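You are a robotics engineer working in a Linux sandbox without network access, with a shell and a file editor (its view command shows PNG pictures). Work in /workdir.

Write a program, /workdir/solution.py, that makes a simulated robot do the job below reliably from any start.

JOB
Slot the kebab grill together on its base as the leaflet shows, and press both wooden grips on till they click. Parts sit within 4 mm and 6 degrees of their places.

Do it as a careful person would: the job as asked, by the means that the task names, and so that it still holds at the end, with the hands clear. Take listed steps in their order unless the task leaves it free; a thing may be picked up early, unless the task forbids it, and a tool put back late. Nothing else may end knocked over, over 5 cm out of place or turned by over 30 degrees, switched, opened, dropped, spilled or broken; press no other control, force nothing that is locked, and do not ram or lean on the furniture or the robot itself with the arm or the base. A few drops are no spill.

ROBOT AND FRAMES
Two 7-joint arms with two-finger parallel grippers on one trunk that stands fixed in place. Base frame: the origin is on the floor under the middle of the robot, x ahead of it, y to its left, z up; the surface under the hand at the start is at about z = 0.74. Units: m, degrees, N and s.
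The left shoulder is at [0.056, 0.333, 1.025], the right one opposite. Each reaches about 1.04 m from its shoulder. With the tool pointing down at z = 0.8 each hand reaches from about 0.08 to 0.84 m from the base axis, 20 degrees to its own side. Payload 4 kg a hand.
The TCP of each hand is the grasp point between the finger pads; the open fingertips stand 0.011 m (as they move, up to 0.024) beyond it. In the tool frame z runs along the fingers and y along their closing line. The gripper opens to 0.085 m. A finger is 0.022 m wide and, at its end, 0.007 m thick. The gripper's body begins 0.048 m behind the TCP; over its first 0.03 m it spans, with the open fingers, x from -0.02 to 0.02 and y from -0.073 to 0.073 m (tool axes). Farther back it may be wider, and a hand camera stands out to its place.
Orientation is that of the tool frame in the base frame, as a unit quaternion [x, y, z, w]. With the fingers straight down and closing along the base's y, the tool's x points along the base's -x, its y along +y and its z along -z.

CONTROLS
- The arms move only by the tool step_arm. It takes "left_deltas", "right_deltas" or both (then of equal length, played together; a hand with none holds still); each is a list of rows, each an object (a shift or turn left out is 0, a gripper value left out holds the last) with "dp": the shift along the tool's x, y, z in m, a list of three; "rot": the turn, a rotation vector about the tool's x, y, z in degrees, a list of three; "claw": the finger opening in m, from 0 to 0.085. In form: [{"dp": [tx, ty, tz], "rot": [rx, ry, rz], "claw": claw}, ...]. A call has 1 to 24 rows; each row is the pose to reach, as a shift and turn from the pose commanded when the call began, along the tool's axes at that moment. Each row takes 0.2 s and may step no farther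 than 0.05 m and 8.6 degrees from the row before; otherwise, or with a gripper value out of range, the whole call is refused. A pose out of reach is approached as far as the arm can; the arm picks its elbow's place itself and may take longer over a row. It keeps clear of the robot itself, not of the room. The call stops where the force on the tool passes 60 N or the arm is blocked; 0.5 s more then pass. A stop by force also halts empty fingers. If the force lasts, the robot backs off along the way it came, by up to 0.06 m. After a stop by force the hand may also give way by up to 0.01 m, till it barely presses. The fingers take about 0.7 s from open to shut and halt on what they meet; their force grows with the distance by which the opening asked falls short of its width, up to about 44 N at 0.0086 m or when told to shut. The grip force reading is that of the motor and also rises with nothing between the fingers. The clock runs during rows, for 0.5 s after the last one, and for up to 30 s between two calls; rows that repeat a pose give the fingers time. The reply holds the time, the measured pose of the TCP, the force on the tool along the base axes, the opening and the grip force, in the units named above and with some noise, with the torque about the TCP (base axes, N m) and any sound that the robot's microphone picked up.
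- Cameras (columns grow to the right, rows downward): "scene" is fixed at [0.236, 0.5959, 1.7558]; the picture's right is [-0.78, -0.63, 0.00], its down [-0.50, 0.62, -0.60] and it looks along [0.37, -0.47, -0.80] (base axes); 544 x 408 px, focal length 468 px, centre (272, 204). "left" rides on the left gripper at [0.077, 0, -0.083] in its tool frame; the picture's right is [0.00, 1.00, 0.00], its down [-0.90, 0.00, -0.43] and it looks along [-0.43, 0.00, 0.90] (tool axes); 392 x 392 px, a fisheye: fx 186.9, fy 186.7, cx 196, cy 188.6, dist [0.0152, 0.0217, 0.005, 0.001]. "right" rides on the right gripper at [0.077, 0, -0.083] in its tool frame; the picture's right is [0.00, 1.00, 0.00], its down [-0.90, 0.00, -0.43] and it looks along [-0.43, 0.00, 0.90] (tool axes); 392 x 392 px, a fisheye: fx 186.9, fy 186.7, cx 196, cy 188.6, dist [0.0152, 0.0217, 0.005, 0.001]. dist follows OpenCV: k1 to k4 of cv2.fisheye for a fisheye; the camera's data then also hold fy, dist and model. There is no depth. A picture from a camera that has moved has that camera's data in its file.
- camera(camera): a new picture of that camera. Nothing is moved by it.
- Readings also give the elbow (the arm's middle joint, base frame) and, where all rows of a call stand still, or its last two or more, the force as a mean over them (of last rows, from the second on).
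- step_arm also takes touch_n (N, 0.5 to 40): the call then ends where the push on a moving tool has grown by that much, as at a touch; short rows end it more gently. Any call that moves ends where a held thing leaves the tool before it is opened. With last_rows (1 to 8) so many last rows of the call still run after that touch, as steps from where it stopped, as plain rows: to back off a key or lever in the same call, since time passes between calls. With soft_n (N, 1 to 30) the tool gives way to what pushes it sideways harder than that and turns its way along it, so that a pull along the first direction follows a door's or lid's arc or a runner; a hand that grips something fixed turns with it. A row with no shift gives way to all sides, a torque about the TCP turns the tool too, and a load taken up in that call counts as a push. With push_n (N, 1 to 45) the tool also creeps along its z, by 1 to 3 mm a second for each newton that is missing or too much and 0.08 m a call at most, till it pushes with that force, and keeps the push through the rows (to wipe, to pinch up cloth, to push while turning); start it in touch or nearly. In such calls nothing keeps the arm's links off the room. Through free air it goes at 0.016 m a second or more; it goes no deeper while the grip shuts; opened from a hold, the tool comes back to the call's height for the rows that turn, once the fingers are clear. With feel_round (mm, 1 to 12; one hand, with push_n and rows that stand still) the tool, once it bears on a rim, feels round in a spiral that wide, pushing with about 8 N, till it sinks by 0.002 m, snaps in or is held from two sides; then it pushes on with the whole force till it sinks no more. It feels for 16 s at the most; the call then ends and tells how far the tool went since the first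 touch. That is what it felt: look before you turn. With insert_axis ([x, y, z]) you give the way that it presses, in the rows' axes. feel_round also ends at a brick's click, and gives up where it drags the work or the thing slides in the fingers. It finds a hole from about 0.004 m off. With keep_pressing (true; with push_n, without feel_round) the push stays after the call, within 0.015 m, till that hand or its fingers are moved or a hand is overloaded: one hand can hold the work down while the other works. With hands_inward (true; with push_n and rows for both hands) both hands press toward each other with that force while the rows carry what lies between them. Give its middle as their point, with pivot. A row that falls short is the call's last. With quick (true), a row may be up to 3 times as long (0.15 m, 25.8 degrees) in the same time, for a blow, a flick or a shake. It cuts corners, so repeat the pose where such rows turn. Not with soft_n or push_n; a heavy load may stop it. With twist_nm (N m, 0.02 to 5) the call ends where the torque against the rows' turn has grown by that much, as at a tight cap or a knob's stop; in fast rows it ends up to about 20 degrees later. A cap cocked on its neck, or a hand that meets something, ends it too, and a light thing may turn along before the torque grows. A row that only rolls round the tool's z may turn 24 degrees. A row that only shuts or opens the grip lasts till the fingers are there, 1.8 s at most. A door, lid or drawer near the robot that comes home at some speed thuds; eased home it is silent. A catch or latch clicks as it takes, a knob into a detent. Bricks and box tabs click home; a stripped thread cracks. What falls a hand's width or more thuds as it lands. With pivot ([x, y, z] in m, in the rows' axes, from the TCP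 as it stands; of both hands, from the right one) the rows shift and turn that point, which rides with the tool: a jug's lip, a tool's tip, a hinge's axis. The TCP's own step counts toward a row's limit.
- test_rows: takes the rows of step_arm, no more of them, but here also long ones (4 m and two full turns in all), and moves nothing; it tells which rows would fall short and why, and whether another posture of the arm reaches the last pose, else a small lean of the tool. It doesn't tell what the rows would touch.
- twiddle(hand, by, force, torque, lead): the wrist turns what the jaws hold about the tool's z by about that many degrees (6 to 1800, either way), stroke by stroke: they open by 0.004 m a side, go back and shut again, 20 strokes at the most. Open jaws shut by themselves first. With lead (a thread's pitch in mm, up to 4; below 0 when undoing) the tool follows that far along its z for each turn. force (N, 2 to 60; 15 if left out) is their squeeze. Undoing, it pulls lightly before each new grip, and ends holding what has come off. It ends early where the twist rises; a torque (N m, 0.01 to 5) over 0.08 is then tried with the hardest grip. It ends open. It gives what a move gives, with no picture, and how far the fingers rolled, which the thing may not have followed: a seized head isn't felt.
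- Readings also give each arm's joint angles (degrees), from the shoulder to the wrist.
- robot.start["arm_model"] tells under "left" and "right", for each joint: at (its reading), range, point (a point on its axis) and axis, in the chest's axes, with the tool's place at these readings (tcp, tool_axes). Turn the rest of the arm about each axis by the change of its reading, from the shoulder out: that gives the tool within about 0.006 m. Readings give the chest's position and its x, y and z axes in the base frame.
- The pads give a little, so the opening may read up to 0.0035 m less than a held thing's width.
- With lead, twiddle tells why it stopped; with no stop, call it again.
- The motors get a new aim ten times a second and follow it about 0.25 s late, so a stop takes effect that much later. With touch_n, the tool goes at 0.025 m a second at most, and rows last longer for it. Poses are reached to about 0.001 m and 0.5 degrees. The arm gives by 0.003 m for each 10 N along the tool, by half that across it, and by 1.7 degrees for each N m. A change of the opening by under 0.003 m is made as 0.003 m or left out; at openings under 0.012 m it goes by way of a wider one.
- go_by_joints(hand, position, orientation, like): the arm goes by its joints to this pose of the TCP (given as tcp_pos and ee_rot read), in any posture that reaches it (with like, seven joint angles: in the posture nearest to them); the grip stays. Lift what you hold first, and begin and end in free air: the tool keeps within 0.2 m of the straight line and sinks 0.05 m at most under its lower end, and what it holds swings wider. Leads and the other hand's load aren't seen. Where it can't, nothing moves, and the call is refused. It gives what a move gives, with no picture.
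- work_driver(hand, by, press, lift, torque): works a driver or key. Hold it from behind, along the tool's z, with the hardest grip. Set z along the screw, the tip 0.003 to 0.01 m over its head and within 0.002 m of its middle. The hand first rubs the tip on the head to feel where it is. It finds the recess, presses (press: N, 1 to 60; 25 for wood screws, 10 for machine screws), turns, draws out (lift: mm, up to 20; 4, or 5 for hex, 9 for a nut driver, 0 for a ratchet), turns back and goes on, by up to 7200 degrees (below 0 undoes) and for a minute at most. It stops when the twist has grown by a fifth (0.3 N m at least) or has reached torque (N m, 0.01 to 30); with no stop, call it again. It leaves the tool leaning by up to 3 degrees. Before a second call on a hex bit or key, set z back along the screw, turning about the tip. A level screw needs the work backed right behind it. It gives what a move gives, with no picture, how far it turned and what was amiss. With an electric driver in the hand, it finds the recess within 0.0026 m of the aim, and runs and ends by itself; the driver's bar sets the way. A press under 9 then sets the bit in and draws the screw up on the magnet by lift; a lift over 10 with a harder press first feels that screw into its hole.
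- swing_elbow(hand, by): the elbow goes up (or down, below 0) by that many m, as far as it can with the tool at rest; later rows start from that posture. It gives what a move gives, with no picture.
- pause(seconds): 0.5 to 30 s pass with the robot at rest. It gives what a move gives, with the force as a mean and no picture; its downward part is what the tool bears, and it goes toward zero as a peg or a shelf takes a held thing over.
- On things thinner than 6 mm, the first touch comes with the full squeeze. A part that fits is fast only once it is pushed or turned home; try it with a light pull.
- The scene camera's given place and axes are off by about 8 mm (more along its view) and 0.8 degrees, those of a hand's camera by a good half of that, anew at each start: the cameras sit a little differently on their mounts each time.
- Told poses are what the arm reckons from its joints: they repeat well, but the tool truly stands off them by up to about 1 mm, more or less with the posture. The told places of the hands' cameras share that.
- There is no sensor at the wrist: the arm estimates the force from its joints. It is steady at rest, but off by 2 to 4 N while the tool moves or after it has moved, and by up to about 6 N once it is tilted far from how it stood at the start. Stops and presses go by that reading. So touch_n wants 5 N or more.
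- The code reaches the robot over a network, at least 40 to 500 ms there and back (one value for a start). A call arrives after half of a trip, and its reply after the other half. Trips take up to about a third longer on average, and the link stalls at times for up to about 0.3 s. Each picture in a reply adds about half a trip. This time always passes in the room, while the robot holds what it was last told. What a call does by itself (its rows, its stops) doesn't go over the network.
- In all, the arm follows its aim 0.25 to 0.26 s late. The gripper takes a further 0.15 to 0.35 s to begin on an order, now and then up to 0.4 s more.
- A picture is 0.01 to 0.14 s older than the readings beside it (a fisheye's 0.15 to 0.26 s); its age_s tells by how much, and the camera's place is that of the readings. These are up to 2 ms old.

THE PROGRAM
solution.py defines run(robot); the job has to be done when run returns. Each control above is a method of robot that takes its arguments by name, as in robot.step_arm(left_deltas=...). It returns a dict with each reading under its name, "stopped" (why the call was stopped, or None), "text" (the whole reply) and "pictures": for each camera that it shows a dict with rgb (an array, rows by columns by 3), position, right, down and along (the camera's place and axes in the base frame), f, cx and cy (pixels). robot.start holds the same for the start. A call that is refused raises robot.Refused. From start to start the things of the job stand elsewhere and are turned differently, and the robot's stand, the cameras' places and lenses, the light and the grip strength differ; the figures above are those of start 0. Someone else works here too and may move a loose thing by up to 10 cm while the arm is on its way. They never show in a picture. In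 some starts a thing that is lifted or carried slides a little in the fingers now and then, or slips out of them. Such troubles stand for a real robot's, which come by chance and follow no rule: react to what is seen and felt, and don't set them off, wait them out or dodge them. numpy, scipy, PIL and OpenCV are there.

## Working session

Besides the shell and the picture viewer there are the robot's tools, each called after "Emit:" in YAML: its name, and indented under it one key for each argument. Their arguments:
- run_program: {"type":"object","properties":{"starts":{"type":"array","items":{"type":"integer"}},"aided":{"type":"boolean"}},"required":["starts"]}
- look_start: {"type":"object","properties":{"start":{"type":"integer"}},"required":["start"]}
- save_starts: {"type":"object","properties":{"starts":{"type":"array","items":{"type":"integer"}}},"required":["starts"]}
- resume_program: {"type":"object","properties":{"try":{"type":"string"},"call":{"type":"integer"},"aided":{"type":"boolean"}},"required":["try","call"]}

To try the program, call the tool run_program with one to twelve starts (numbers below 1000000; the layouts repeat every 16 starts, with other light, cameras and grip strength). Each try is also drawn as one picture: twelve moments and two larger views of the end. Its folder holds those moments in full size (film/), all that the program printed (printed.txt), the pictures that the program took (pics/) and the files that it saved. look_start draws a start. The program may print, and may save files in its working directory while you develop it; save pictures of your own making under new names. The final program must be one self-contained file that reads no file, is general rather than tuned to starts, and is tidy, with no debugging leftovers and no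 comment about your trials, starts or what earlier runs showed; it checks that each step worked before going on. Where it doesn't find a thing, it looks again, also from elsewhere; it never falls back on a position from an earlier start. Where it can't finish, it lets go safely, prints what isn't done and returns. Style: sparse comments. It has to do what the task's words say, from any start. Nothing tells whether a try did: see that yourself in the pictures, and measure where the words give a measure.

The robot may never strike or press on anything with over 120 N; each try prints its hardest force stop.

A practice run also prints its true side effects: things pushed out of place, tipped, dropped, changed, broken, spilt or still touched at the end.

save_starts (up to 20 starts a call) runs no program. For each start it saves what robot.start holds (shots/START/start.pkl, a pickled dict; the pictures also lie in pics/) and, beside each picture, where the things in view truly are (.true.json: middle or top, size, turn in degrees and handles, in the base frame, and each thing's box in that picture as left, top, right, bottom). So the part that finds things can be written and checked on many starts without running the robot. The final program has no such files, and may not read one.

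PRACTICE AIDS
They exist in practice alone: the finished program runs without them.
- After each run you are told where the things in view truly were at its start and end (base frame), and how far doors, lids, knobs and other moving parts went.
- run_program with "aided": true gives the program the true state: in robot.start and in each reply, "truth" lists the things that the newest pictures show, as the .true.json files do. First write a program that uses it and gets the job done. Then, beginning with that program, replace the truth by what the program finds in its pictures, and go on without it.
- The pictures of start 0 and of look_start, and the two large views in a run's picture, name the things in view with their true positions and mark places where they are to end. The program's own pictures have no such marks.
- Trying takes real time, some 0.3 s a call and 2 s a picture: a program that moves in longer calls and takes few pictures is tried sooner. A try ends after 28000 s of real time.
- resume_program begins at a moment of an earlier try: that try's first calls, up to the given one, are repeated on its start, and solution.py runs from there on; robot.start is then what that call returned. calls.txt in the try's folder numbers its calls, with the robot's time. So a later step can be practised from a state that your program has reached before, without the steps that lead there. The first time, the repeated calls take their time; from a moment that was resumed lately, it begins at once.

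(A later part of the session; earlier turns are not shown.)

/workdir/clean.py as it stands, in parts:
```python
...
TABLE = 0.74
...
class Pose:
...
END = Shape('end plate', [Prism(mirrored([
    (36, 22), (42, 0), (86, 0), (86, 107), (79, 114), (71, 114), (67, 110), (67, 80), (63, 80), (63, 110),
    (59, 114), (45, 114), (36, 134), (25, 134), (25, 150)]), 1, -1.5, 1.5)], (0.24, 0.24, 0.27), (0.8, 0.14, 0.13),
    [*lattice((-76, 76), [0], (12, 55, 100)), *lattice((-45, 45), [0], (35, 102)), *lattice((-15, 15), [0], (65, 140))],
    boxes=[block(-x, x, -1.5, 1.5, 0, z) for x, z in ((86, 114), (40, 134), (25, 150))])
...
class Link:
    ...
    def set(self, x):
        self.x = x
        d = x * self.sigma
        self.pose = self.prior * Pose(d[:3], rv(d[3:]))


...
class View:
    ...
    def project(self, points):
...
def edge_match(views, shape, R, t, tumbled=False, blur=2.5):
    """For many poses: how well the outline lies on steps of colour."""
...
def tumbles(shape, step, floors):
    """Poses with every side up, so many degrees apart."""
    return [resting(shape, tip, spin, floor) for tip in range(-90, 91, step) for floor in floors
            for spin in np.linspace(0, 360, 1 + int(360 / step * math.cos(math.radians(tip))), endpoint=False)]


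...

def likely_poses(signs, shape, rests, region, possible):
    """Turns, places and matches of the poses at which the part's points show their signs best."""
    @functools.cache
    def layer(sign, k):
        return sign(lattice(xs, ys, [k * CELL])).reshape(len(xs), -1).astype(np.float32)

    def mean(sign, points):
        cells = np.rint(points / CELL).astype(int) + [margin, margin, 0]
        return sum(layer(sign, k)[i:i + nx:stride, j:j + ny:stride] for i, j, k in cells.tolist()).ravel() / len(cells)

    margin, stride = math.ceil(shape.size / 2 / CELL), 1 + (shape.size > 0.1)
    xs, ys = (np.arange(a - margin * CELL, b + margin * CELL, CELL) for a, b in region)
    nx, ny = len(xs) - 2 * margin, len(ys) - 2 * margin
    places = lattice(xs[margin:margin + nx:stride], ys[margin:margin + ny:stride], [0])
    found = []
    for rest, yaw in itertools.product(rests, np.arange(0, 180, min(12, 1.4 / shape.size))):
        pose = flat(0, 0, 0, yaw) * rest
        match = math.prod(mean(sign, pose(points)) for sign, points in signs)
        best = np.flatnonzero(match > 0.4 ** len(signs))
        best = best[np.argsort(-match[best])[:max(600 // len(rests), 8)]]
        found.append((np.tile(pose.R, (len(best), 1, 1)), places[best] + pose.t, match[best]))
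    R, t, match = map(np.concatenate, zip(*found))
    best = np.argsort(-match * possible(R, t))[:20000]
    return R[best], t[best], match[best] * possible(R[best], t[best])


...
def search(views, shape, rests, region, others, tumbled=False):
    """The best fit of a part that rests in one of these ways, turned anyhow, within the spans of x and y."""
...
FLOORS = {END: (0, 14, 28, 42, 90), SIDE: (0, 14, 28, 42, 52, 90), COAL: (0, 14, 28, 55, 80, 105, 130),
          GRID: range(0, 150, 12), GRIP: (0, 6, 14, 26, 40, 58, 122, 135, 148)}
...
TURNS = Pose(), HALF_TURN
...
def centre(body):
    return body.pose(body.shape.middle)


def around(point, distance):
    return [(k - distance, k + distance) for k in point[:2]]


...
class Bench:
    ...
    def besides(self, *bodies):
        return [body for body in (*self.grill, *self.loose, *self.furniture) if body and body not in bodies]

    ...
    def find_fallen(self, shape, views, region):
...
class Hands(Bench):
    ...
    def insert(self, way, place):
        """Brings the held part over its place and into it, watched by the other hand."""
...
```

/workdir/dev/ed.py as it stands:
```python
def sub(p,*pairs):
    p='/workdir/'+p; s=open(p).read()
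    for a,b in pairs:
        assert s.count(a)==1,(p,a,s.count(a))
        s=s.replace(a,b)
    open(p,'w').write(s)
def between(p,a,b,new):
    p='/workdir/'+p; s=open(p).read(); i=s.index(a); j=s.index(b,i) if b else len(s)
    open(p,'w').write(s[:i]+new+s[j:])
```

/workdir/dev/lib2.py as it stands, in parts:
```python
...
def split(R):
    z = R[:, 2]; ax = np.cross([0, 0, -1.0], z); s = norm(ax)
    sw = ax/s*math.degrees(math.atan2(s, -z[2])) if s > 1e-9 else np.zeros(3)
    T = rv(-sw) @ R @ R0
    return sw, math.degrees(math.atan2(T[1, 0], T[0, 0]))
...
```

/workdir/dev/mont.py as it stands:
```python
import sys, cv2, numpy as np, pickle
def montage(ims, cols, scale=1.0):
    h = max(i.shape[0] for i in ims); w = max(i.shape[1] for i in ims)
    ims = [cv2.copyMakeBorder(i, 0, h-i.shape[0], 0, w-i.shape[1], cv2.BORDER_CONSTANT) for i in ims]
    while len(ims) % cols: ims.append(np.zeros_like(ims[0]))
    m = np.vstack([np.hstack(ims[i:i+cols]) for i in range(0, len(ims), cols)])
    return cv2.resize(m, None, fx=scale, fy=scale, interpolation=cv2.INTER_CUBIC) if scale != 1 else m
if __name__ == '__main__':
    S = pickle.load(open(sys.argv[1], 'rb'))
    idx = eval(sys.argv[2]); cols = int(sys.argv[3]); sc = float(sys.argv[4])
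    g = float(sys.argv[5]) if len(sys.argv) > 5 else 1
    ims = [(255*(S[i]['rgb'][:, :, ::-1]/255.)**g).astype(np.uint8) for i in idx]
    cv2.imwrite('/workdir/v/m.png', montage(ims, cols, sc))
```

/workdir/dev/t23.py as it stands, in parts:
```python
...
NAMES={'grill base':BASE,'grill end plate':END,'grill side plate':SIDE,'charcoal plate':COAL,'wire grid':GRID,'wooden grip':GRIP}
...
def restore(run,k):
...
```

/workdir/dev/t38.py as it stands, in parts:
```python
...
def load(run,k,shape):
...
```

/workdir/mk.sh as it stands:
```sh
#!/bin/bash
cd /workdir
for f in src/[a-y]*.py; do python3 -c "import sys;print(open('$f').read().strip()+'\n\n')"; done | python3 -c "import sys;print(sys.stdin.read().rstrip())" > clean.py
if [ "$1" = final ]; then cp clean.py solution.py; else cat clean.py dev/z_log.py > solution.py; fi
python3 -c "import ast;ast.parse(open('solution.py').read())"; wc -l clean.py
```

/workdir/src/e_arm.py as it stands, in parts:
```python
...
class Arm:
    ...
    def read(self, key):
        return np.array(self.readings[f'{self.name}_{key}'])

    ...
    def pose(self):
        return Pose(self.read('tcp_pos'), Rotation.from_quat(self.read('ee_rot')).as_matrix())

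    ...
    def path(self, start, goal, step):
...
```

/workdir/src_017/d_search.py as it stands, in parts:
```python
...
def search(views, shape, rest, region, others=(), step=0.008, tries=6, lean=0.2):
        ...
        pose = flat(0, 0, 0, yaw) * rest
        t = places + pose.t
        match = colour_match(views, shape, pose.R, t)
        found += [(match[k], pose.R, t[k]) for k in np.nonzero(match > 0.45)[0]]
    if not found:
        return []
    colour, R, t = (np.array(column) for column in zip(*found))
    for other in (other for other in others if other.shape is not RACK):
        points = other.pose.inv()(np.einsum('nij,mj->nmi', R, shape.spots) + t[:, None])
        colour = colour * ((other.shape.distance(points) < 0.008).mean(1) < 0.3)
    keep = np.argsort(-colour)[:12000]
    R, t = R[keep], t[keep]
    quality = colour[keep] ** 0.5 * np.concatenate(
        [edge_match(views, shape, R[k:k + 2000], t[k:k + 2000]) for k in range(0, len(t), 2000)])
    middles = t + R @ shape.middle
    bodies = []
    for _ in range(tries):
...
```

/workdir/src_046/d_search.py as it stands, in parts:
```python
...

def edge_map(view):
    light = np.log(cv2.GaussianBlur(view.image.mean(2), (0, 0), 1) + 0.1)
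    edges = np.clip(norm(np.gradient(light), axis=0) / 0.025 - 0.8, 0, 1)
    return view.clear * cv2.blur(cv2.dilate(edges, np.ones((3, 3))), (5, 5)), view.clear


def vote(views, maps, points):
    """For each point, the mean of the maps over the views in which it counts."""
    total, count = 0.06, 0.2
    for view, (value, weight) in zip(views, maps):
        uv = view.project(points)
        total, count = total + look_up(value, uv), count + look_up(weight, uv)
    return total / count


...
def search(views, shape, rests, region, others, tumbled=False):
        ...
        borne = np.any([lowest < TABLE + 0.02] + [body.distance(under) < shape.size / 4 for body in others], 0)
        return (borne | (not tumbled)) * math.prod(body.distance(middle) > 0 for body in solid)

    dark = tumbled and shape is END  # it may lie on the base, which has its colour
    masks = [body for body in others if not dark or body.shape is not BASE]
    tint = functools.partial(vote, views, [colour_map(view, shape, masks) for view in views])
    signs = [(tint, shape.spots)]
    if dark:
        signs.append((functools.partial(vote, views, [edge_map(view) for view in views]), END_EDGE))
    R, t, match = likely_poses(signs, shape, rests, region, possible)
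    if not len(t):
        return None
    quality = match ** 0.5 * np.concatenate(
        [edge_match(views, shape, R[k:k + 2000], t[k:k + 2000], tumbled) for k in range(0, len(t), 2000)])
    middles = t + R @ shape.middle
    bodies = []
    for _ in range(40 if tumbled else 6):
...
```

```bash
cd /workdir && cat dev/t34.py dev/t40.py dev/pm.py dev/mm.py; grep -h "left the tool" runs/0*/log.txt | cut -c1-260 | head -40
```

```text
# offline fallen search: run, tour shot, shape, spot, radius
import sys; sys.path.insert(0,'/workdir/dev')
from t23 import *
np.set_printoptions(legacy='1.25')
for run,k,shape,spot,r in eval(sys.argv[1]):
    j,S,view=restore(run,k); V=[view(d) for d in S[k:k+8]]
    j.loose=[b for b in j.loose if not b.tumbled and b.shape is not shape]
    T={tuple(t['centre']):t for d in S[k:k+8] for t in d['truth'] if NAMES.get(t['name']) is shape}
    t0=time.time(); p=j.find_fallen(shape,V,around(spot,r))
    print(run,k,[(t['centre'],t['tilt']) for t in T.values()],'->',p and (centre(p),round(p.pose.tilt),round(p.rating,2),round(p.score,2),p.tumbled),'%.0fs'%(time.time()-t0),flush=True)
import sys; sys.path.insert(0,'/workdir/dev')
from t38 import *
CASES=[('034_start10',21),('034_start10',54),('034_start0',60),('034_start3',58),('034_start2',42),('034_start2',16),('029_start0',33),('029_start1',26),('029_start2',44),('029_start3',41),('019_start10',10),('028_start12',41),('034_start7',18),('034_start7',58),('034_start8',10),('034_start0',29)]
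for run,k in CASES[int(sys.argv[1])::2]:
    j,P=load(run,k,None)
    for p in P: print('==',run,k,p.shape.name,centre(p),'tilt %.0f'%p.pose.tilt,end=' '); plan(j,p)
# montage of a run's pics: pm.py RUN "names" cols scale
import sys,cv2,numpy as np
run=sys.argv[1]; names=sys.argv[2].split(); cols=int(sys.argv[3]); sc=float(sys.argv[4])
import glob
ims=[]
for n in names:
    f=glob.glob(f'/workdir/runs/{run}/pics/{int(n):03d}_*.png')[0]
    im=(255*(cv2.imread(f)[:300]/255.)**0.65).astype(np.uint8); im=cv2.resize(im,None,fx=sc,fy=sc,interpolation=cv2.INTER_CUBIC)
    cv2.putText(im,f.split('/')[-1][:-4],(4,16),0,0.55,(0,255,255),2); ims.append(im)
while len(ims)%cols: ims.append(ims[0]*0)
cv2.imwrite('/workdir/v/m.png',np.vstack([np.hstack(ims[i:i+cols]) for i in range(0,len(ims),cols)]))
# montage over runs: mm.py "[('run',[idx]),...]" cols scale
import sys; sys.path.insert(0,'/workdir/dev')
from mont import *
ims=[]
for run,idx in eval(sys.argv[1]):
    S=pickle.load(open(f'/workdir/runs/{run}/shots.pkl','rb'))
    ims+=[(255*(S[i]['rgb'][:290,:,::-1]/255.)**0.65).astype(np.uint8) for i in idx]
cv2.imwrite('/workdir/v/m.png',montage(ims,int(sys.argv[2]),float(sys.argv[3])))
 287.6     * left [0.4837 0.2721 0.9957] F [-0.2  0.1  0.5] gap 0.0 ['heard: thud', 'stopped in row 9 (left hand): the held thing left the tool; the commanded pose is now the measured one'] [ 10.  19.   2.  94.   1.  68. -98.]
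 246.2     * left [0.6324 0.3393 1.0008] F [ 2.   0.2 -0.1] gap 0.0 ['stopped in row 4 (left hand): the held thing left the tool; the commanded pose is now the measured one'] [ -7.  39. -12.  60.   8.  82. -93.]
 163.6     * right [0.4923 0.0042 0.9268] F [ 0.6 -1.7 -0.8] gap 0.017 ['heard: thud, thud', 'stopped in row 5 (right hand): the held thing left the tool; the commanded pose is now the measured one'] [ 12.  48. -52.  74.  37.  75.   5.]
 393.1     * left [0.4658 0.2915 0.9929] F [-0.8  0.1 -0.6] gap 0.0 ['stopped in row 6 (left hand): the held thing left the tool; the commanded pose is now the measured one'] [ 12.  17.   8.  97.  -1.  67. -94.]
 144.3     * left [0.6388 0.3463 1.0637] F [1.2 1.6 0.2] gap 0.0 ['heard: thud', 'stopped in row 8 (left hand): the held thing left the tool; the commanded pose is now the measured one'] [ -6.  40. -12.  47.   8.  94. -82.]
 660.1     * left [ 0.5589 -0.1717  0.9027] F [ 1.9 -0.3 -0.2] gap 0.0 ['stopped in row 4 (left hand): the held thing left the tool; the commanded pose is now the measured one'] [ 31.  61. -39.  41.  29.  76.  24.]
 610.6      * right [0.5886 0.0601 0.9177] F [-0.1 -0.5  1.1] gap 0.0451 ['stopped in row 2 (right hand): the held thing left the tool; the commanded pose is now the measured one'] [ 32.  56. -15.  41.  12.  84. -54.]
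 548.1     * left [0.4626 0.2653 0.9982] F [ 0.7 -0.5 -1.3] gap 0.0 ['heard: thud', 'stopped in row 8 (left hand): the held thing left the tool; the commanded pose is now the measured one'] [  8.  17.  -1.  96.   1.  68. -92.]
 727.0     * right [ 0.5521 -0.4003  0.8937] F [-1.6 -1.1 -2.2] gap 0.0 ['stopped in row 4 (right hand): the held thing left the tool; the commanded pose is now the measured one'] [-16.  33.  -2.  91. -11.  55.  93.]
 979.2     * right [ 0.6099 -0.0576  1.0168] F [-2.2 -0.2 -1.6] gap 0.0041 ['stopped in row 3 (right hand): the held thing left the tool; the commanded pose is now the measured one'] [ 20.  46. -16.  45.  12.  90. -36.]
 693.4     * right [ 0.5274 -0.046   0.9447] F [-1.4  2.2 -0.8] gap 0.0036 ['stopped in row 2 (right hand): the held thing left the tool; the commanded pose is now the measured one'] [ 20.  39. -22.  73.  15.  71. -45.]
1163.2     * right [ 0.8423 -0.3404  0.8655] F [-1.7  0.7 -2.2] gap 0.038 ['stopped in row 3 (right hand): the held thing left the tool; the commanded pose is now the measured one'] [-3. 63. -4. 38.  2. 61.  5.]
1286.7      * right [ 0.8491 -0.3368  0.889 ] F [-2.4  1.6 -0.6] gap 0.0363 ['stopped in row 3 (right hand): the held thing left the tool; the commanded pose is now the measured one'] [-1. 63. -1. 34.  0. 64.  2.]
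 595.2     * right [ 0.6113 -0.1684  0.9692] F [ 0.2 -1.6  1. ] gap 0.004 ['stopped in row 11 (right hand): the held thing left the tool; the commanded pose is now the measured one'] [14. 40. -5. 63.  3. 77. 14.]
 610.2     * left [ 0.5593 -0.17    0.9002] F [ 2.1 -0.6  1.2] gap 0.0 ['stopped in row 4 (left hand): the held thing left the tool; the commanded pose is now the measured one'] [ 45.  57.   9.  43. -14.  73.  42.]
 763.3     * left [ 0.563  -0.1718  0.8928] F [0.6 0.  0.8] gap 0.0 ['stopped in row 4 (left hand): the held thing left the tool; the commanded pose is now the measured one'] [ 45.  58.   9.  42. -14.  73.  42.]
 848.3     * right [ 0.5042 -0.1767  0.7853] F [ 0.3 -0.7  1.6] gap 0.0672 ['stopped in row 5 (right hand): the held thing left the tool; the commanded pose is now the measured one'] [  7.  53.  -3.  80. -15.  68. -31.]
 174.7     * left [0.6181 0.2382 1.0636] F [-0.3  0.9  1. ] gap 0.0 ['heard: thud', 'stopped in row 10 (left hand): the held thing left the tool; the commanded pose is now the measured one'] [  9.  36.  -1.  52.   1.  92. -78.]
 823.5     * right [ 0.7398 -0.2546  0.7848] F [-0.4 -1.3  0.1] gap 0.0455 ['stopped in row 5 (right hand): the held thing left the tool; the commanded pose is now the measured one'] [ 7. 66.  2. 43. -2. 71. -6.]
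1236.7     * right [ 0.5616 -0.1772  0.8436] F [-2.  -0.8 -0.4] gap 0.017 ['stopped in row 19 (right hand): the held thing left the tool; the commanded pose is now the measured one'] [ 37.  44.  20.  85.   0.  56. -92.]
1475.4     * right [ 0.6606 -0.1122  0.97  ] F [-3.  -4.1 -0.6] gap 0.0111 ['heard: thud', 'stopped in row 11 (right hand): the held thing left the tool; the commanded pose is now the measured one'] [ -6.  40. -16.  77. -32.  52.  85.]
 251.8     * left [0.5875 0.1558 1.0638] F [-0.9  0.2 -0.7] gap 0.0 ['heard: thud', 'stopped in row 12 (left hand): the held thing left the tool; the commanded pose is now the measured one'] [18. 35. -1. 54.  1. 91. 73.]
 604.0     * right [0.5806 0.0686 0.9699] F [ 0.2 -1.  -1.7] gap 0.0456 ['stopped in row 24 (right hand): the held thing left the tool; the commanded pose is now the measured one'] [ 42.  54.  17.  34. -14.  92. -37.]
 405.6     * left [0.7376 0.401  1.0651] F [0.  0.2 0.6] gap 0.0 ['heard: thud', 'stopped in row 8 (left hand): the held thing left the tool; the commanded pose is now the measured one'] [  4.  54.  11.  21.  10.  98. -79.]
1472.3     * right [ 0.589  -0.0645  0.9701] F [ 0.6  1.6 -3.5] gap 0.0129 ['heard: thud', 'stopped in row 13 (right hand): the held thing left the tool; the commanded pose is now the measured one'] [31. 42.  9. 58. -6. 80. -1.]
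 415.1      * left [0.5958 0.0785 1.067 ] F [-0.3  2.1 -1.2] gap 0.0407 ['heard: thud', 'stopped in row 18 (left hand): the held thing left the tool; the commanded pose is now the measured one'] [-13.  36. -20.  82. -51.  66. -87.]
 440.8     * left [0.7275 0.1212 0.8287] F [ 0.3  1.1 -1.9] gap 0.0407 ['stopped in row 10 (left hand): the held thing left the tool; the commanded pose is now the measured one'] [   7.   57.   -0.   62.  -31.   53. -118.]
 411.0      * left [0.673  0.0678 1.0763] F [-1.7  1.1 -2.2] gap 0.0349 ['stopped in row 19 (left hand): the held thing left the tool; the commanded pose is now the measured one'] [ 28.  44.  10.  36.  -3.  88. -76.]
 412.2    * left [0.6749 0.0675 1.0758] F [-0.1  1.  -3. ] gap 0.0376 ['heard: thud', 'stopped in row 8 (left hand): the held thing left the tool; the commanded pose is now the measured one'] [ 28.  44.   9.  38.  -2.  87. -72.]
 402.1      * left [0.7011 0.2304 0.949 ] F [-1.1  0.9 -0.9] gap 0.0 ['heard: thud', 'stopped in row 6 (left hand): the held thing left the tool; the commanded pose is now the measured one'] [  4.  56.  -2.  34.  -8.  92. -42.]
 568.6      * left [0.7208 0.2956 0.9044] F [-1.4 -0.6  0.6] gap 0.0 ['stopped in row 4 (left hand): the held thing left the tool; the commanded pose is now the measured one'] [  5.  63.   4.  28.  -1.  95. -56.]
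 731.0      * left [0.5561 0.0994 1.0491] F [ 0.1  2.5 -1.5] gap 0.0 ['heard: thud, thud', 'stopped in row 8 (left hand): the held thing left the tool; the commanded pose is now the measured one'] [-29.  40. -43.  87. -36.  60.  46.]
1016.1     * right [ 0.4916 -0.0272  1.0164] F [0.9 0.6 1.1] gap 0.0 ['stopped in row 4 (right hand): the held thing left the tool; the commanded pose is now the measured one'] [ -9.  29. -23. 103. -56.  54. 116.]
1467.7     * left [0.56   0.153  1.0301] F [-0.9 -1.  -0.5] gap 0.0 ['stopped in row 5 (left hand): the held thing left the tool; the commanded pose is now the measured one'] [ 17.  37.  -1.  58.  -2.  92. -19.]
 190.7     * right [ 0.7855 -0.1051  0.8291] F [ 0.   1.  -0.8] gap 0.0175 ['stopped in row 5 (right hand): the held thing left the tool; the commanded pose is now the measured one'] [ 13.  57.   2.  63. -24.  37.  43.]
 449.2     * left [0.6816 0.2908 1.002 ] F [ 2.9 -2.   0.2] gap 0.0 ['stopped in row 4 (left hand): the held thing left the tool; the commanded pose is now the measured one'] [  5.  48.   3.  42.  -2.  91. -93.]
1433.8     * left [0.5891 0.0393 1.0205] F [ 1.6 -2.5  1.4] gap 0.0 ['stopped in row 4 (left hand): the held thing left the tool; the commanded pose is now the measured one'] [ -5.  40. -17.  79. -47.  66. 106.]
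 634.1     * left [0.7413 0.3354 1.0661] F [-0.3  1.7 -1.9] gap 0.0 ['stopped in row 7 (left hand): the held thing left the tool; the commanded pose is now the measured one'] [  0.  52.   2.  21.  -2.  98. -86.]
 840.7     * left [0.677  0.3327 1.0645] F [-2.7  2.1 -2.6] gap 0.0 ['heard: thud', 'stopped in row 7 (left hand): the held thing left the tool; the commanded pose is now the measured one'] [  0.  48.   2.  30.  -2. 103. -84.]
1084.3     * left [0.5686 0.157  1.1048] F [-1.3  1.  -3.2] gap 0.0 ['stopped in row 18 (left hand): the held thing left the tool; the commanded pose is now the measured one'] [  5.  34. -26.  52.  10.  95.  -3.]
```

```bash
cd /workdir && cat dev/t23.py | head -40; cat dev/t38.py; cat > dev/t45.py <<'E'
# list tours that show a toppled END
import glob,pickle,re,os,numpy as np
for f in sorted(glob.glob('/workdir/runs/*/shots.pkl')):
    run=f.split('/')[-2]
    log=open(f[:-9]+'log.txt').read() if os.path.exists(f[:-9]+'log.txt') else ''
    tours=[int(k) for k in re.findall(r'tour (\d+)',log)]
    if not tours: continue
    try: S=pickle.load(open(f,'rb'))
    except Exception: continue
    seen=set()
    for k in tours:
        T={tuple(t['centre']):t for d in S[k:k+8] for t in d.get('truth') or [] if t['name']=='grill end plate' and t['tilt']>4}
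        for c,t in T.items():
            key=tuple(np.round(np.array(c)/0.01))
            if key not in seen: seen.add(key); print(run,k,c,'tilt',t['tilt'],'yaw',t['yaw'])
E
python3 dev/t45.py
```

```text
# offline: state from a shot, search for the fallen part in the tour, plan the rescue
import sys,pickle,time; sys.path.insert(0,'/workdir')
from clean import *
np.set_printoptions(suppress=True,linewidth=200,precision=3)
SH={s.name:s for s in (BASE,END,SIDE,COAL,GRID,GRIP,RACK)}
NAMES={'grill base':BASE,'grill end plate':END,'grill side plate':SIDE,'charcoal plate':COAL,'wire grid':GRID,'wooden grip':GRIP}
class Rb: pass
def restore(run,k):
    S=pickle.load(open(f'/workdir/runs/{run}/shots.pkl','rb'))
    r=Rb(); r.start=pickle.load(open('/workdir/shots/0/start.pkl','rb')); j=Job(r)
    for a in j.arms: a.mount.renew(Pose(*[d for d in S if d['cam']==a.name][-1]['mount']))
    B=[fixed(SH[n],Pose(t,R)) for n,t,R in S[k]['bodies']]
    j.base=B[0]; j.furniture=[b for b in B if b.shape is RACK]
    for b in B[1:]:
        if b.shape is RACK: continue
        home=[p for p in j.vacant(b.shape) if b.pose.near(j.base.pose*p,0.006,6)]
        if home: j.enter(b.shape,home[0])
        else:
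            b.tumbled=min(b.pose.tilt,abs(b.pose.tilt-90) if b.shape is GRIP else 99)>4; j.loose.append(b)
    j.ground=cv2.convexHull(np.concatenate([Pose(t,R)(SH[n].rim) for n,t,R in S[8]['bodies']])[:,:2].astype(np.float32))
    for a in j.arms: a.bound=(a.side*j.ground[:,0,1]).max()+0.15
    def view(d):
        j.arms[0].readings.update(d['state']); a=j.arms[d['cam']=='right']
        return View(d,a.mount,[(b.pose,b.gap) for b in (a,j.other(a))])
    return j,S,view
def lean(t): return angle(t.R[:,2],-Z)
def plan(j,part):
    t0=time.time(); print('direct',j.placing(j.ways(part))[0])
    o=j.rescuing(part)
    if o:
        w0=o[1]; w=w0.lifted(); c,o=j.passing(w); g=w0.held.inv(); print('swing %.0f'%norm(rotvec(w.held.R.T@w0.held.R)),'lean %.0f'%lean(w0.tool()),'place %.1f'%j.placing([w])[0],end=' ')
        print(w.arm.name,'w%.0f c%.1f'%(w.width*1e3,w.cost),g.t,g.R[:,2].round(1),'lean %.0f'%lean(w.tool()),'pass %.1f'%c,o and (centre(o.part),'tilt %.0f'%o.part.pose.tilt,'leans %.0f %.0f'%(lean(w.tool(o.part.pose)),lean(o.tool())),o.held.inv().t,o.held.inv().R[:,2].round(2),'place %.1f'%j.placing([o])[0]))
    else:
        print('NO PLAN')
    print('%.0fs'%(time.time()-t0),flush=True)
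if __name__=='__main__':
    run,k,shape=sys.argv[1],int(sys.argv[2]),eval(sys.argv[3])
    j,S,view=restore(run,k); V=[view(d) for d in S[k:k+8]]
    j.loose=[b for b in j.loose if not b.tumbled]
    T={tuple(t['centre']):t for d in S[k:k+8] for t in d['truth'] if NAMES.get(t['name']) is shape}
# why no holds: run tour_shot shape
import sys; sys.path.insert(0,'/workdir/dev')
from t23 import *
np.set_printoptions(legacy='1.25')
import os
def load(run,k,shape):
    j,S,view=restore(run,k); V=[view(d) for d in S[k:k+8]]
    f=f'/workdir/dev/case_{run}_{k}.pkl'
    T={tuple(t['centre']):t for d in S[k:k+8] for t in d['truth'] if t['name'] in NAMES}
    j.loose=[b for b in j.loose if not b.tumbled and any(norm(centre(b)-t['centre'])<0.008 for t in T.values())]
    if not os.path.exists(f):
        out=[]
        for t in T.values():
            sh=NAMES[t['name']]
            if sh in (END,SIDE) and all(norm(centre(b)-t['centre'])>0.01 for b in j.besides() if b.shape is sh):
                p=search(V,sh,tumbles(sh,12,FLOORS[sh]),around(t['centre'],0.02),j.besides(),True)
                if sh is SIDE: right_way_up(V,p)
                print('   found',sh.name,(centre(p)-t['centre'])*1e3,p.rating); out.append((sh.name,p.pose.t,p.pose.R))
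        pickle.dump(out,open(f,'wb'))
    for n,t,R in pickle.load(open(f,'rb')): j.loose.append(Body(SH[n],Link(Pose(t,R)),tumbled=True))
    return j,[b for b in j.loose if b.tumbled]
if __name__=='__main__':
  j,P=load(sys.argv[1],int(sys.argv[2]))  if 0 else load(sys.argv[1],int(sys.argv[2]),None)
  for p in P:
    print(p.shape.name,centre(p),p.pose.R.round(2).tolist())
    for h in FLAT_HOLDS[p.shape]+FACE_HOLDS[p.shape]+TOW_HOLDS[p.shape]:
      for turn in TURNS:
        tool=p.pose*turn*h.tool; s=min(a.strain(tool,tool.shifted(.025*Z)) for a in j.arms)
        H=hand(tool,h.opening); low=(H[:,2].min()-TABLE)*1e3; hit=[(b.shape.name[:4],round(room(H,[b])*1e3)) for b in j.besides(p) if room(H,[b])<.004]
        if tool.R[2,2]<0 and s<9 and low>-4 and len(hit)<2:
            print('  w%.0f'%(h.width*1e3),(turn*h.tool).t,tool.R[:,2].round(2),'head %.0f'%tool.yaw,'%.1f'%s,'low %.1f'%low,hit,'twist %.3f'%Way(0,j.arms[0],p,tool,h).twist(p.pose))
019_start10 10 (0.707, 0.235, 0.761) tilt 75 yaw -24.0
019_start20 18 (0.686, 0.174, 0.762) tilt 85 yaw -113.0
019_start22 21 (0.753, 0.488, 0.815) tilt 6 yaw 1.0
020_start20 0 (0.686, 0.174, 0.762) tilt 85 yaw -113.0
021_start20 0 (0.686, 0.174, 0.762) tilt 85 yaw -113.0
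021_start20 10 (0.584, -0.013, 0.772) tilt 80 yaw -61.0
023_start20 0 (0.686, 0.174, 0.762) tilt 85 yaw -113.0
023_start20 12 (0.748, 0.074, 0.76) tilt 90 yaw 40.0
024_start20 0 (0.686, 0.174, 0.762) tilt 85 yaw -113.0
024_start20 10 (0.77, 0.123, 0.755) tilt 99 yaw 18.0
026_start20 0 (0.686, 0.174, 0.762) tilt 85 yaw -113.0
026_start20 10 (0.718, 0.241, 0.748) tilt 95 yaw 144.0
026_start20 20 (0.719, 0.25, 0.748) tilt 95 yaw 139.0
026_start20 30 (0.564, -0.079, 0.769) tilt 87 yaw 83.0
027_start20 0 (0.686, 0.174, 0.762) tilt 85 yaw -113.0
028_start0 27 (0.632, 0.154, 0.801) tilt 57 yaw -116.0
028_start1 10 (0.655, 0.167, 0.769) tilt 108 yaw -178.0
028_start1 66 (0.55, 0.15, 0.836) tilt 6 yaw -90.0
028_start1 66 (0.545, -0.08, 0.836) tilt 7 yaw -90.0
028_start12 13 (0.481, -0.004, 0.773) tilt 91 yaw 151.0
028_start2 36 (0.619, -0.062, 0.768) tilt 88 yaw -6.0
028_start3 15 (0.625, -0.05, 0.767) tilt 88 yaw -1.0
028_start3 91 (0.646, 0.101, 0.836) tilt 6 yaw -92.0
028_start5 18 (0.698, 0.405, 0.764) tilt 90 yaw 147.0
028_start7 18 (0.56, -0.137, 0.767) tilt 87 yaw 167.0
028_start8 18 (0.697, 0.312, 0.765) tilt 90 yaw 179.0
029_start0 33 (0.827, 0.381, 0.748) tilt 95 yaw 178.0
033_start41 24 (0.561, -0.129, 0.75) tilt 91 yaw 67.0
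034_start0 29 (0.751, 0.134, 0.769) tilt 109 yaw 47.0
034_start1 10 (0.597, 0.014, 0.768) tilt 87 yaw 0.0
034_start10 10 (0.655, 0.28, 0.799) tilt 47 yaw -27.0
034_start10 21 (0.639, 0.291, 0.779) tilt 62 yaw 0.0
034_start11 18 (0.597, 0.039, 0.772) tilt 87 yaw 152.0
034_start13 17 (0.637, 0.132, 0.772) tilt 87 yaw -93.0
034_start2 16 (0.814, 0.368, 0.762) tilt 74 yaw -13.0
034_start2 26 (0.812, 0.435, 0.752) tilt 91 yaw 97.0
034_start2 42 (0.664, 0.41, 0.797) tilt 51 yaw 5.0
034_start2 42 (0.819, 0.44, 0.748) tilt 95 yaw 162.0
034_start3 15 (0.701, 0.204, 0.828) tilt 26 yaw -2.0
034_start3 41 (0.666, 0.208, 0.802) tilt 57 yaw 3.0
034_start4 18 (0.572, 0.432, 0.761) tilt 91 yaw 61.0
034_start5 10 (0.69, 0.182, 0.769) tilt 108 yaw 173.0
034_start6 21 (0.665, 0.306, 0.825) tilt 94 yaw -79.0
034_start7 18 (0.472, -0.128, 0.764) tilt 91 yaw -13.0
034_start7 30 (0.448, -0.023, 0.758) tilt 94 yaw 167.0
034_start8 18 (0.686, 0.253, 0.761) tilt 105 yaw 63.0
043_start10 0 (0.655, 0.28, 0.799) tilt 47 yaw -27.0
043_start10 15 (0.639, 0.291, 0.779) tilt 62 yaw 0.0
044_start2 0 (0.814, 0.368, 0.762) tilt 74 yaw -13.0
044_start2 10 (0.79, 0.376, 0.766) tilt 71 yaw -1.0
044_start2 20 (0.778, 0.384, 0.768) tilt 69 yaw 6.0
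044_start2 35 (0.761, 0.396, 0.769) tilt 84 yaw 83.0
044_start2 65 (0.759, 0.43, 0.763) tilt 89 yaw 98.0
044_start2 79 (0.769, 0.426, 0.764) tilt 86 yaw 90.0
044_start2 93 (0.772, 0.433, 0.752) tilt 88 yaw 22.0
044_start2 150 (0.771, 0.435, 0.752) tilt 89 yaw 45.0
045_start3 0 (0.701, 0.204, 0.828) tilt 26 yaw -2.0
045_start3 44 (0.666, 0.208, 0.802) tilt 57 yaw 3.0
```

```bash
cd /workdir && ./mk.sh && cat > dev/t46.py <<'E'
# benchmark of the fallen END search
import sys; sys.path.insert(0,'/workdir/dev')
from t23 import *
np.set_printoptions(legacy='1.25')
CASES=[('028_start0',27),('028_start1',10),('028_start12',13),('028_start2',36),('028_start3',15),('028_start5',18),('028_start7',18),('028_start8',18),('029_start0',33),('033_start41',24),
('034_start0',29),('034_start1',10),('034_start10',10),('034_start10',21),('034_start11',18),('034_start13',17),('034_start2',16),('034_start2',26),('034_start2',42),('034_start3',15),('034_start3',41),('034_start4',18),('034_start5',10),('034_start6',21),('034_start7',18),('034_start7',30),('034_start8',18),('019_start10',10),('019_start20',18),('019_start22',21)]
def case(run,k):
    j,S,view=restore(run,k); V=[view(d) for d in S[k:k+8]]
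    T={tuple(t['centre']):t for d in S[k:k+8] for t in d['truth'] if t['name'] in NAMES}
    j.loose=[b for b in j.loose if not b.tumbled and any(norm(centre(b)-t['centre'])<0.008 for t in T.values())]
    want=[t for t in T.values() if NAMES[t['name']] is END and all(norm(centre(b)-t['centre'])>0.01 for b in j.besides() if b.shape is END)]
    return j,V,want,S
if __name__=='__main__':
  for run,k in (eval(sys.argv[2]) if len(sys.argv)>2 else CASES)[int(sys.argv[1])::2]:
    try: j,V,want,S=case(run,k)
    except Exception as e: print(run,k,'ERR',repr(e)); continue
    if not want: print(run,k,'nothing'); continue
    t0=time.time(); p=j.find_fallen(END,V,around(np.array(want[0]['centre'])+[-0.04,0.04,0],0.18))
    e=p and min(norm(centre(p)-t['centre']) for t in want)*1e3
    print(run,k,[(t['centre'],t['tilt']) for t in want],'->',p and ('%.1f'%e,round(p.pose.tilt),round(p.rating,2),round(p.score,2),p.tumbled),'OK' if p and e<4 else 'MISS','%.0fs'%(time.time()-t0),flush=True)
E
export OMP_NUM_THREADS=1; (timeout 570 python3 dev/t46.py 0 > /tmp/a.txt 2>&1 & timeout 570 python3 dev/t46.py 1 > /tmp/b.txt 2>&1; wait); cat /tmp/a.txt /tmp/b.txt
```

```text
1795 clean.py
028_start0 27 [([0.632, 0.154, 0.801], 57)] -> None MISS 30s
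028_start12 13 [([0.481, -0.004, 0.773], 91)] -> ('1.3', 91, 0.85, 0.85, True) OK 29s
028_start3 15 [([0.625, -0.05, 0.767], 88)] -> None MISS 29s
028_start7 18 [([0.56, -0.137, 0.767], 87)] -> ('3.0', 88, 0.93, 0.93, True) OK 25s
029_start0 33 [([0.827, 0.381, 0.748], 95)] -> ('3.3', 95, 0.87, 0.87, True) OK 25s
034_start0 29 [([0.751, 0.134, 0.769], 109)] -> ('1.4', 109, 0.88, 0.88, True) OK 30s
034_start10 10 [([0.655, 0.28, 0.799], 47)] -> ('2.3', 47, 0.9, 0.9, True) OK 28s
034_start11 18 [([0.597, 0.039, 0.772], 87)] -> None MISS 28s
034_start2 16 [([0.814, 0.368, 0.762], 74)] -> ('1.6', 74, 0.9, 0.9, True) OK 27s
034_start2 42 [([0.664, 0.41, 0.797], 51), ([0.819, 0.44, 0.748], 95)] -> ('1.5', 95, 0.89, 0.89, True) OK 28s
034_start3 41 [([0.666, 0.208, 0.802], 57)] -> ('1.6', 57, 0.84, 0.84, True) OK 29s
034_start5 10 [([0.69, 0.182, 0.769], 108)] -> ('0.7', 108, 0.92, 0.92, True) OK 29s
034_start7 18 [([0.472, -0.128, 0.764], 91)] -> ('2.3', 91, 0.87, 0.87, True) OK 28s
034_start8 18 [([0.686, 0.253, 0.761], 105)] -> ('1.3', 105, 0.91, 0.91, True) OK 28s
019_start20 18 [([0.686, 0.174, 0.762], 85)] -> ('1.6', 84, 0.91, 0.91, True) OK 28s
028_start1 10 [([0.655, 0.167, 0.769], 108)] -> ('1.6', 108, 0.92, 0.92, True) OK 29s
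028_start2 36 [([0.619, -0.062, 0.768], 88)] -> ('1.0', 88, 0.93, 0.93, True) OK 29s
028_start5 18 [([0.698, 0.405, 0.764], 90)] -> ('0.4', 90, 0.92, 0.92, True) OK 28s
028_start8 18 [([0.697, 0.312, 0.765], 90)] -> ('1.3', 90, 0.92, 0.92, True) OK 25s
033_start41 24 [([0.561, -0.129, 0.75], 91)] -> ('1.3', 91, 0.84, 0.84, True) OK 25s
034_start1 10 [([0.597, 0.014, 0.768], 87)] -> ('1.7', 88, 0.94, 0.94, True) OK 30s
034_start10 21 [([0.639, 0.291, 0.779], 62)] -> ('1.8', 63, 0.87, 0.87, True) OK 27s
034_start13 17 [([0.637, 0.132, 0.772], 87), ([0.637, 0.132, 0.771], 90)] -> None MISS 28s
034_start2 26 [([0.812, 0.435, 0.752], 91)] -> ('5.2', 91, 0.89, 0.89, True) MISS 27s
034_start3 15 [([0.701, 0.204, 0.828], 26)] -> None MISS 29s
034_start4 18 [([0.572, 0.432, 0.761], 91)] -> ('1.7', 91, 0.84, 0.84, True) OK 29s
034_start6 21 [([0.665, 0.306, 0.825], 94)] -> ('2.0', 94, 0.86, 0.86, True) OK 30s
034_start7 30 [([0.448, -0.023, 0.758], 94)] -> ('2.5', 93, 0.88, 0.88, True) OK 26s
019_start10 10 [([0.707, 0.235, 0.761], 75)] -> ('1.6', 75, 0.93, 0.93, True) OK 28s
019_start22 21 [([0.753, 0.488, 0.815], 6)] -> ('11.7', 7, 0.82, 0.82, False) MISS 5s
```

```bash
cd /workdir && cat > dev/t47.py <<'E'
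import sys; sys.path.insert(0,'/workdir/dev')
from t46 import *
import clean,os
for run,k in eval(sys.argv[1]):
    j,V,want,S=case(run,k); t=want[0]; others=j.besides()
    f=f'/workdir/dev/true_{run}_{k}.pkl'
    if not os.path.exists(f):
        rests=[r for r in tumbles(END,6,range(0,50,6)) if abs(r.tilt-t['tilt'])<8]
        p=search(V,END,rests,around(t['centre'],0.009),others,True); pickle.dump((p.pose.t,p.pose.R,p.rating),open(f,'wb'))
    tt,RR,rating=pickle.load(open(f,'rb')); P=Pose(tt,RR)
    print(run,k,'true',(P(END.middle)-t['centre'])*1e3,'%.2f'%rating,'tilt %.0f'%P.tilt,'floor %.0f'%((P(END.rim)[:,2].min()-TABLE)*1e3),'em %.2f'%edge_match(V,END,RR[None],tt[None],True)[0])
    keep={}; lp=clean.likely_poses
    def spy(signs,*a):
        keep['signs']=signs; keep['r']=lp(signs,*a); keep['possible']=a[-1]; return keep['r']
    clean.likely_poses=spy; t0=time.time()
    rests=tumbles(END,12,FLOORS[END]); p=search(V,END,rests,around(np.array(t['centre'])+[-0.04,0.04,0],0.18),others,True); clean.likely_poses=lp
    R,T,m=keep['r']; em=np.concatenate([edge_match(V,END,R[i:i+2000],T[i:i+2000],True) for i in range(0,len(T),2000)]); q=m**.5*em
    d=np.minimum(*[norm(np.einsum('nij,mj->nmi',R,END.rim)+T[:,None]-(P*h)(END.rim),axis=2).mean(1) for h in TURNS])*1e3
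    print('  signs at truth',[round(float(s(P(pts)).mean()),2) for s,pts in keep['signs']],'possible',keep['possible'](RR[None],tt[None]),'n',len(T),'m range %.2f %.2f'%(m.min(),m.max()),'top q %.2f em %.2f'%(q.max(),em.max()),'found',p and round(p.rating,2))
    for i in np.argsort(d)[:5]: print('   d %.1f m %.2f em %.2f rank %d'%(d[i],m[i],em[i],(q>q[i]).sum()))
    sys.stdout.flush()
E
export OMP_NUM_THREADS=1; (timeout 570 python3 dev/t47.py "[('028_start0',27),('028_start3',15),('034_start3',15)]" > /tmp/a.txt 2>&1 & timeout 570 python3 dev/t47.py "[('034_start11',18),('034_start13',17),('034_start3',41)]" > /tmp/b.txt 2>&1; wait); cat /tmp/a.txt /tmp/b.txt; python3 dev/mm.py "[('034_start11',[18,19,20,22]),('034_start3',[15,16,17,18]),('028_start0',[27,28,29,30])]" 4 1.0
```

```text
028_start0 27 true [-1.376  0.436  1.453] 0.89 tilt 57 floor 16 em 0.75
  signs at truth [0.59, 0.9] possible [1] n 20000 m range 0.45 0.69 top q 0.64 em 0.77 found 0.49
   d 7.1 m 0.51 em 0.66 rank 822
   d 7.9 m 0.51 em 0.64 rank 1245
   d 8.3 m 0.51 em 0.69 rank 538
   d 8.7 m 0.55 em 0.67 rank 536
   d 8.8 m 0.53 em 0.64 rank 937
028_start3 15 true [-0.69  -0.58   1.291] 0.89 tilt 88 floor 19 em 0.81
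  signs at truth [0.72, 0.94] possible [1] n 20000 m range 0.52 0.73 top q 0.68 em 0.81 found 0.56
   d 7.4 m 0.62 em 0.72 rank 589
   d 7.9 m 0.65 em 0.66 rank 1173
   d 7.9 m 0.62 em 0.72 rank 585
   d 8.0 m 0.63 em 0.68 rank 951
   d 8.1 m 0.59 em 0.63 rank 2321
034_start3 15 true [-0.241  1.822  0.529] 0.87 tilt 26 floor 8 em 0.72
  signs at truth [0.68, 0.79] possible [1] n 20000 m range 0.46 0.69 top q 0.60 em 0.75 found 0.53
   d 10.0 m 0.46 em 0.50 rank 15291
   d 10.8 m 0.51 em 0.56 rank 4535
   d 11.4 m 0.52 em 0.55 rank 4727
   d 15.2 m 0.46 em 0.51 rank 13379
   d 15.5 m 0.47 em 0.53 rank 9865
034_start11 18 true [-0.539 -0.989  1.534] 0.91 tilt 88 floor 17 em 0.74
  signs at truth [0.71, 0.82] possible [1] n 20000 m range 0.49 0.69 top q 0.62 em 0.78 found 0.51
   d 8.2 m 0.53 em 0.65 rank 1012
   d 8.7 m 0.52 em 0.53 rank 5165
   d 9.1 m 0.55 em 0.53 rank 4504
   d 9.3 m 0.54 em 0.63 rank 1173
   d 9.5 m 0.53 em 0.64 rank 1106
034_start13 17 true [-0.123  0.094  0.539] 0.87 tilt 87 floor 17 em 0.77
  signs at truth [0.69, 0.9] possible [1] n 20000 m range 0.47 0.67 top q 0.59 em 0.74 found 0.46
   d 9.2 m 0.57 em 0.68 rank 144
   d 9.3 m 0.50 em 0.61 rank 2130
   d 9.4 m 0.55 em 0.52 rank 6699
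   d 9.4 m 0.49 em 0.57 rank 4883
   d 9.6 m 0.52 em 0.59 rank 2373
034_start3 41 true [-0.495  1.384  0.992] 0.84 tilt 57 floor 9 em 0.69
  signs at truth [0.92, 0.83] possible [1] n 20000 m range 0.49 0.71 top q 0.53 em 0.65 found 0.84
   d 6.1 m 0.67 em 0.61 rank 5
   d 6.9 m 0.68 em 0.60 rank 4
   d 7.8 m 0.66 em 0.51 rank 73
   d 8.5 m 0.68 em 0.53 rank 42
   d 9.8 m 0.62 em 0.52 rank 88
```

View /workdir/v/m.png

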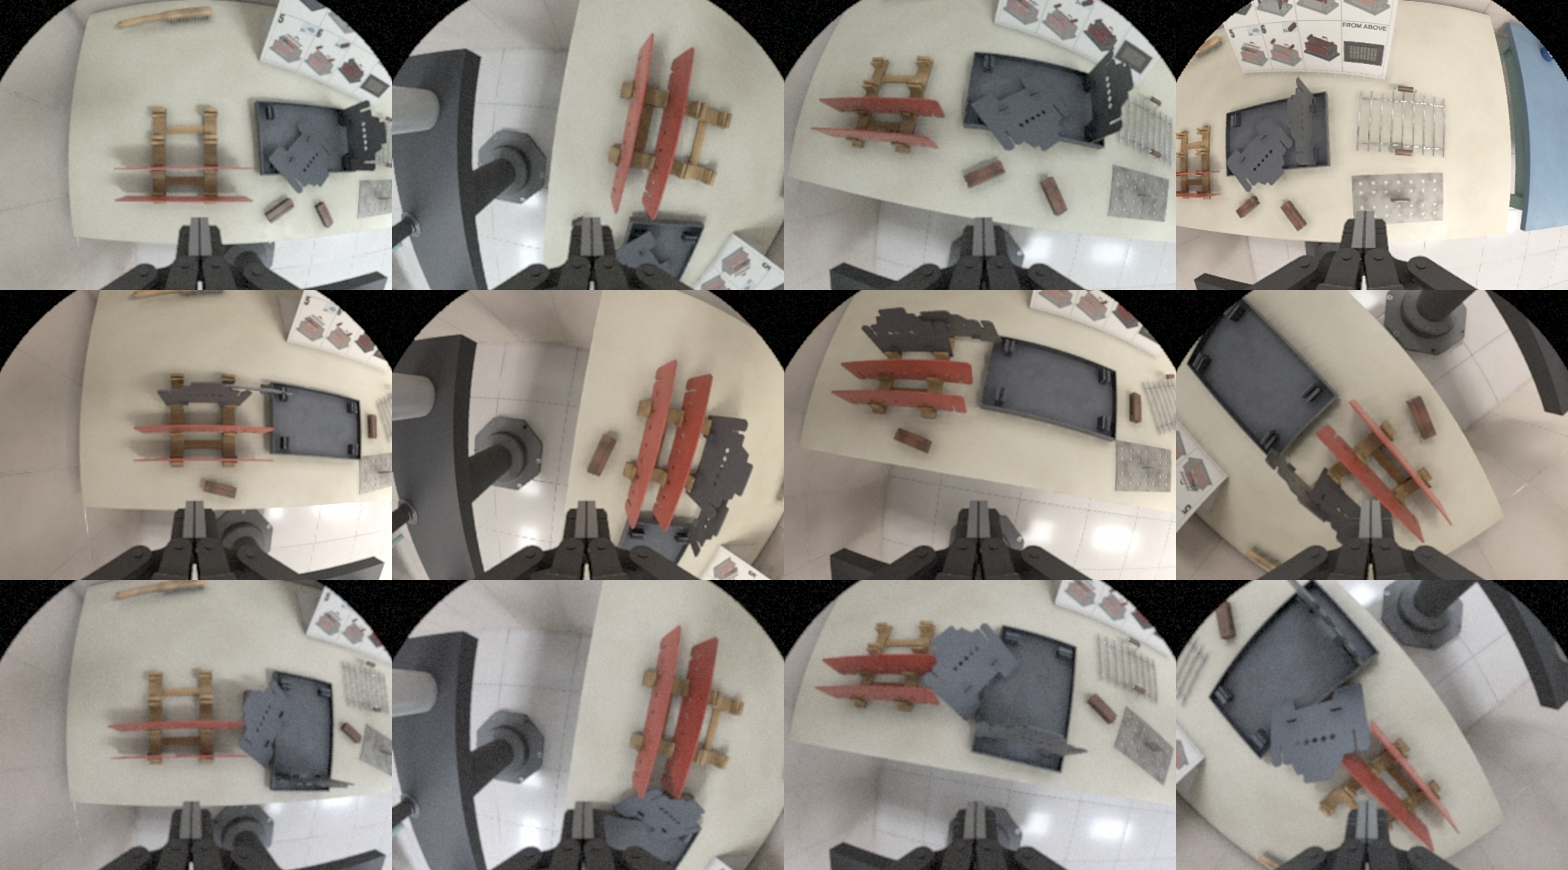

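```bash
cd /workdir && python3 - <<'E'
import sys; sys.path.insert(0,'dev')
from ed import *
between('src/d_search.py','def edge_map(view):','def vote(','''def edge_map(view, others):
    """Where the picture has edges that no known body accounts for."""
    light = np.log(cv2.GaussianBlur(view.image.mean(2), (0, 0), 1) + 0.1)
    edges = np.clip(norm(np.gradient(light), axis=0) / 0.025 - 0.8, 0, 1)
    for body, solid in ((body, solid) for body in others for solid in body.shape.solids):
        lines = view.project(body.pose(np.linspace(solid.edges[:, 0], solid.edges[:, 1], 9, axis=1)))
        cv2.polylines(edges, lines.round().astype(np.int32), False, 0, 4)
    return view.clear * cv2.blur(cv2.dilate(edges, np.ones((3, 3))), (5, 5)), view.clear


''')
sub('src/d_search.py',('[edge_map(view) for','[edge_map(view, others) for'))
E
./mk.sh; export OMP_NUM_THREADS=1; (timeout 570 python3 dev/t47.py "[('028_start0',27),('028_start3',15),('034_start3',15)]" > /tmp/a.txt 2>&1 & timeout 570 python3 dev/t47.py "[('034_start11',18),('034_start13',17),('034_start3',41)]" > /tmp/b.txt 2>&1; wait); cat /tmp/a.txt /tmp/b.txt
```

```text
1799 clean.py
028_start0 27 true [-1.376  0.436  1.453] 0.89 tilt 57 floor 16 em 0.75
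  signs at truth [0.59, 0.66] possible [1] n 20000 m range 0.29 0.45 top q 0.44 em 0.69 found 0.89
   d 7.1 m 0.38 em 0.66 rank 3
   d 7.9 m 0.36 em 0.64 rank 8
   d 8.3 m 0.40 em 0.69 rank 1
   d 8.7 m 0.40 em 0.67 rank 2
   d 8.8 m 0.36 em 0.64 rank 7
028_start3 15 true [-0.69  -0.58   1.291] 0.89 tilt 88 floor 19 em 0.81
  signs at truth [0.72, 0.8] possible [1] n 20000 m range 0.37 0.55 top q 0.52 em 0.72 found 0.89
   d 7.4 m 0.52 em 0.72 rank 1
   d 7.9 m 0.55 em 0.66 rank 4
   d 7.9 m 0.52 em 0.72 rank 0
   d 8.0 m 0.52 em 0.68 rank 3
   d 8.1 m 0.47 em 0.63 rank 37
034_start3 15 true [-0.241  1.822  0.529] 0.87 tilt 26 floor 8 em 0.72
  signs at truth [0.68, 0.61] possible [1] n 20000 m range 0.31 0.49 top q 0.46 em 0.69 found 0.49
   d 8.7 m 0.34 em 0.54 rank 4707
   d 10.0 m 0.33 em 0.50 rank 9339
   d 10.8 m 0.39 em 0.56 rank 1414
   d 11.4 m 0.41 em 0.55 rank 1338
   d 12.1 m 0.32 em 0.59 rank 2866
034_start11 18 true [-0.539 -0.989  1.534] 0.91 tilt 88 floor 17 em 0.74
  signs at truth [0.71, 0.75] possible [1] n 20000 m range 0.34 0.50 top q 0.45 em 0.65 found 0.91
   d 8.2 m 0.49 em 0.65 rank 0
   d 8.7 m 0.47 em 0.53 rank 42
   d 8.7 m 0.44 em 0.55 rank 49
   d 9.1 m 0.50 em 0.53 rank 32
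   d 9.3 m 0.50 em 0.63 rank 3
034_start13 17 true [-0.123  0.094  0.539] 0.87 tilt 87 floor 17 em 0.77
  signs at truth [0.69, 0.75] possible [1] n 20000 m range 0.33 0.49 top q 0.47 em 0.68 found 0.86
   d 9.2 m 0.47 em 0.68 rank 0
   d 9.3 m 0.41 em 0.61 rank 22
   d 9.4 m 0.47 em 0.52 rank 143
   d 9.4 m 0.39 em 0.57 rank 141
   d 9.6 m 0.42 em 0.59 rank 28
034_start3 41 true [-0.495  1.384  0.992] 0.84 tilt 57 floor 9 em 0.69
  signs at truth [0.92, 0.72] possible [1] n 20000 m range 0.39 0.61 top q 0.49 em 0.63 found 0.84
   d 6.1 m 0.55 em 0.61 rank 6
   d 6.9 m 0.60 em 0.60 rank 3
   d 7.8 m 0.52 em 0.51 rank 101
   d 8.5 m 0.56 em 0.53 rank 20
   d 9.8 m 0.49 em 0.52 rank 152
```

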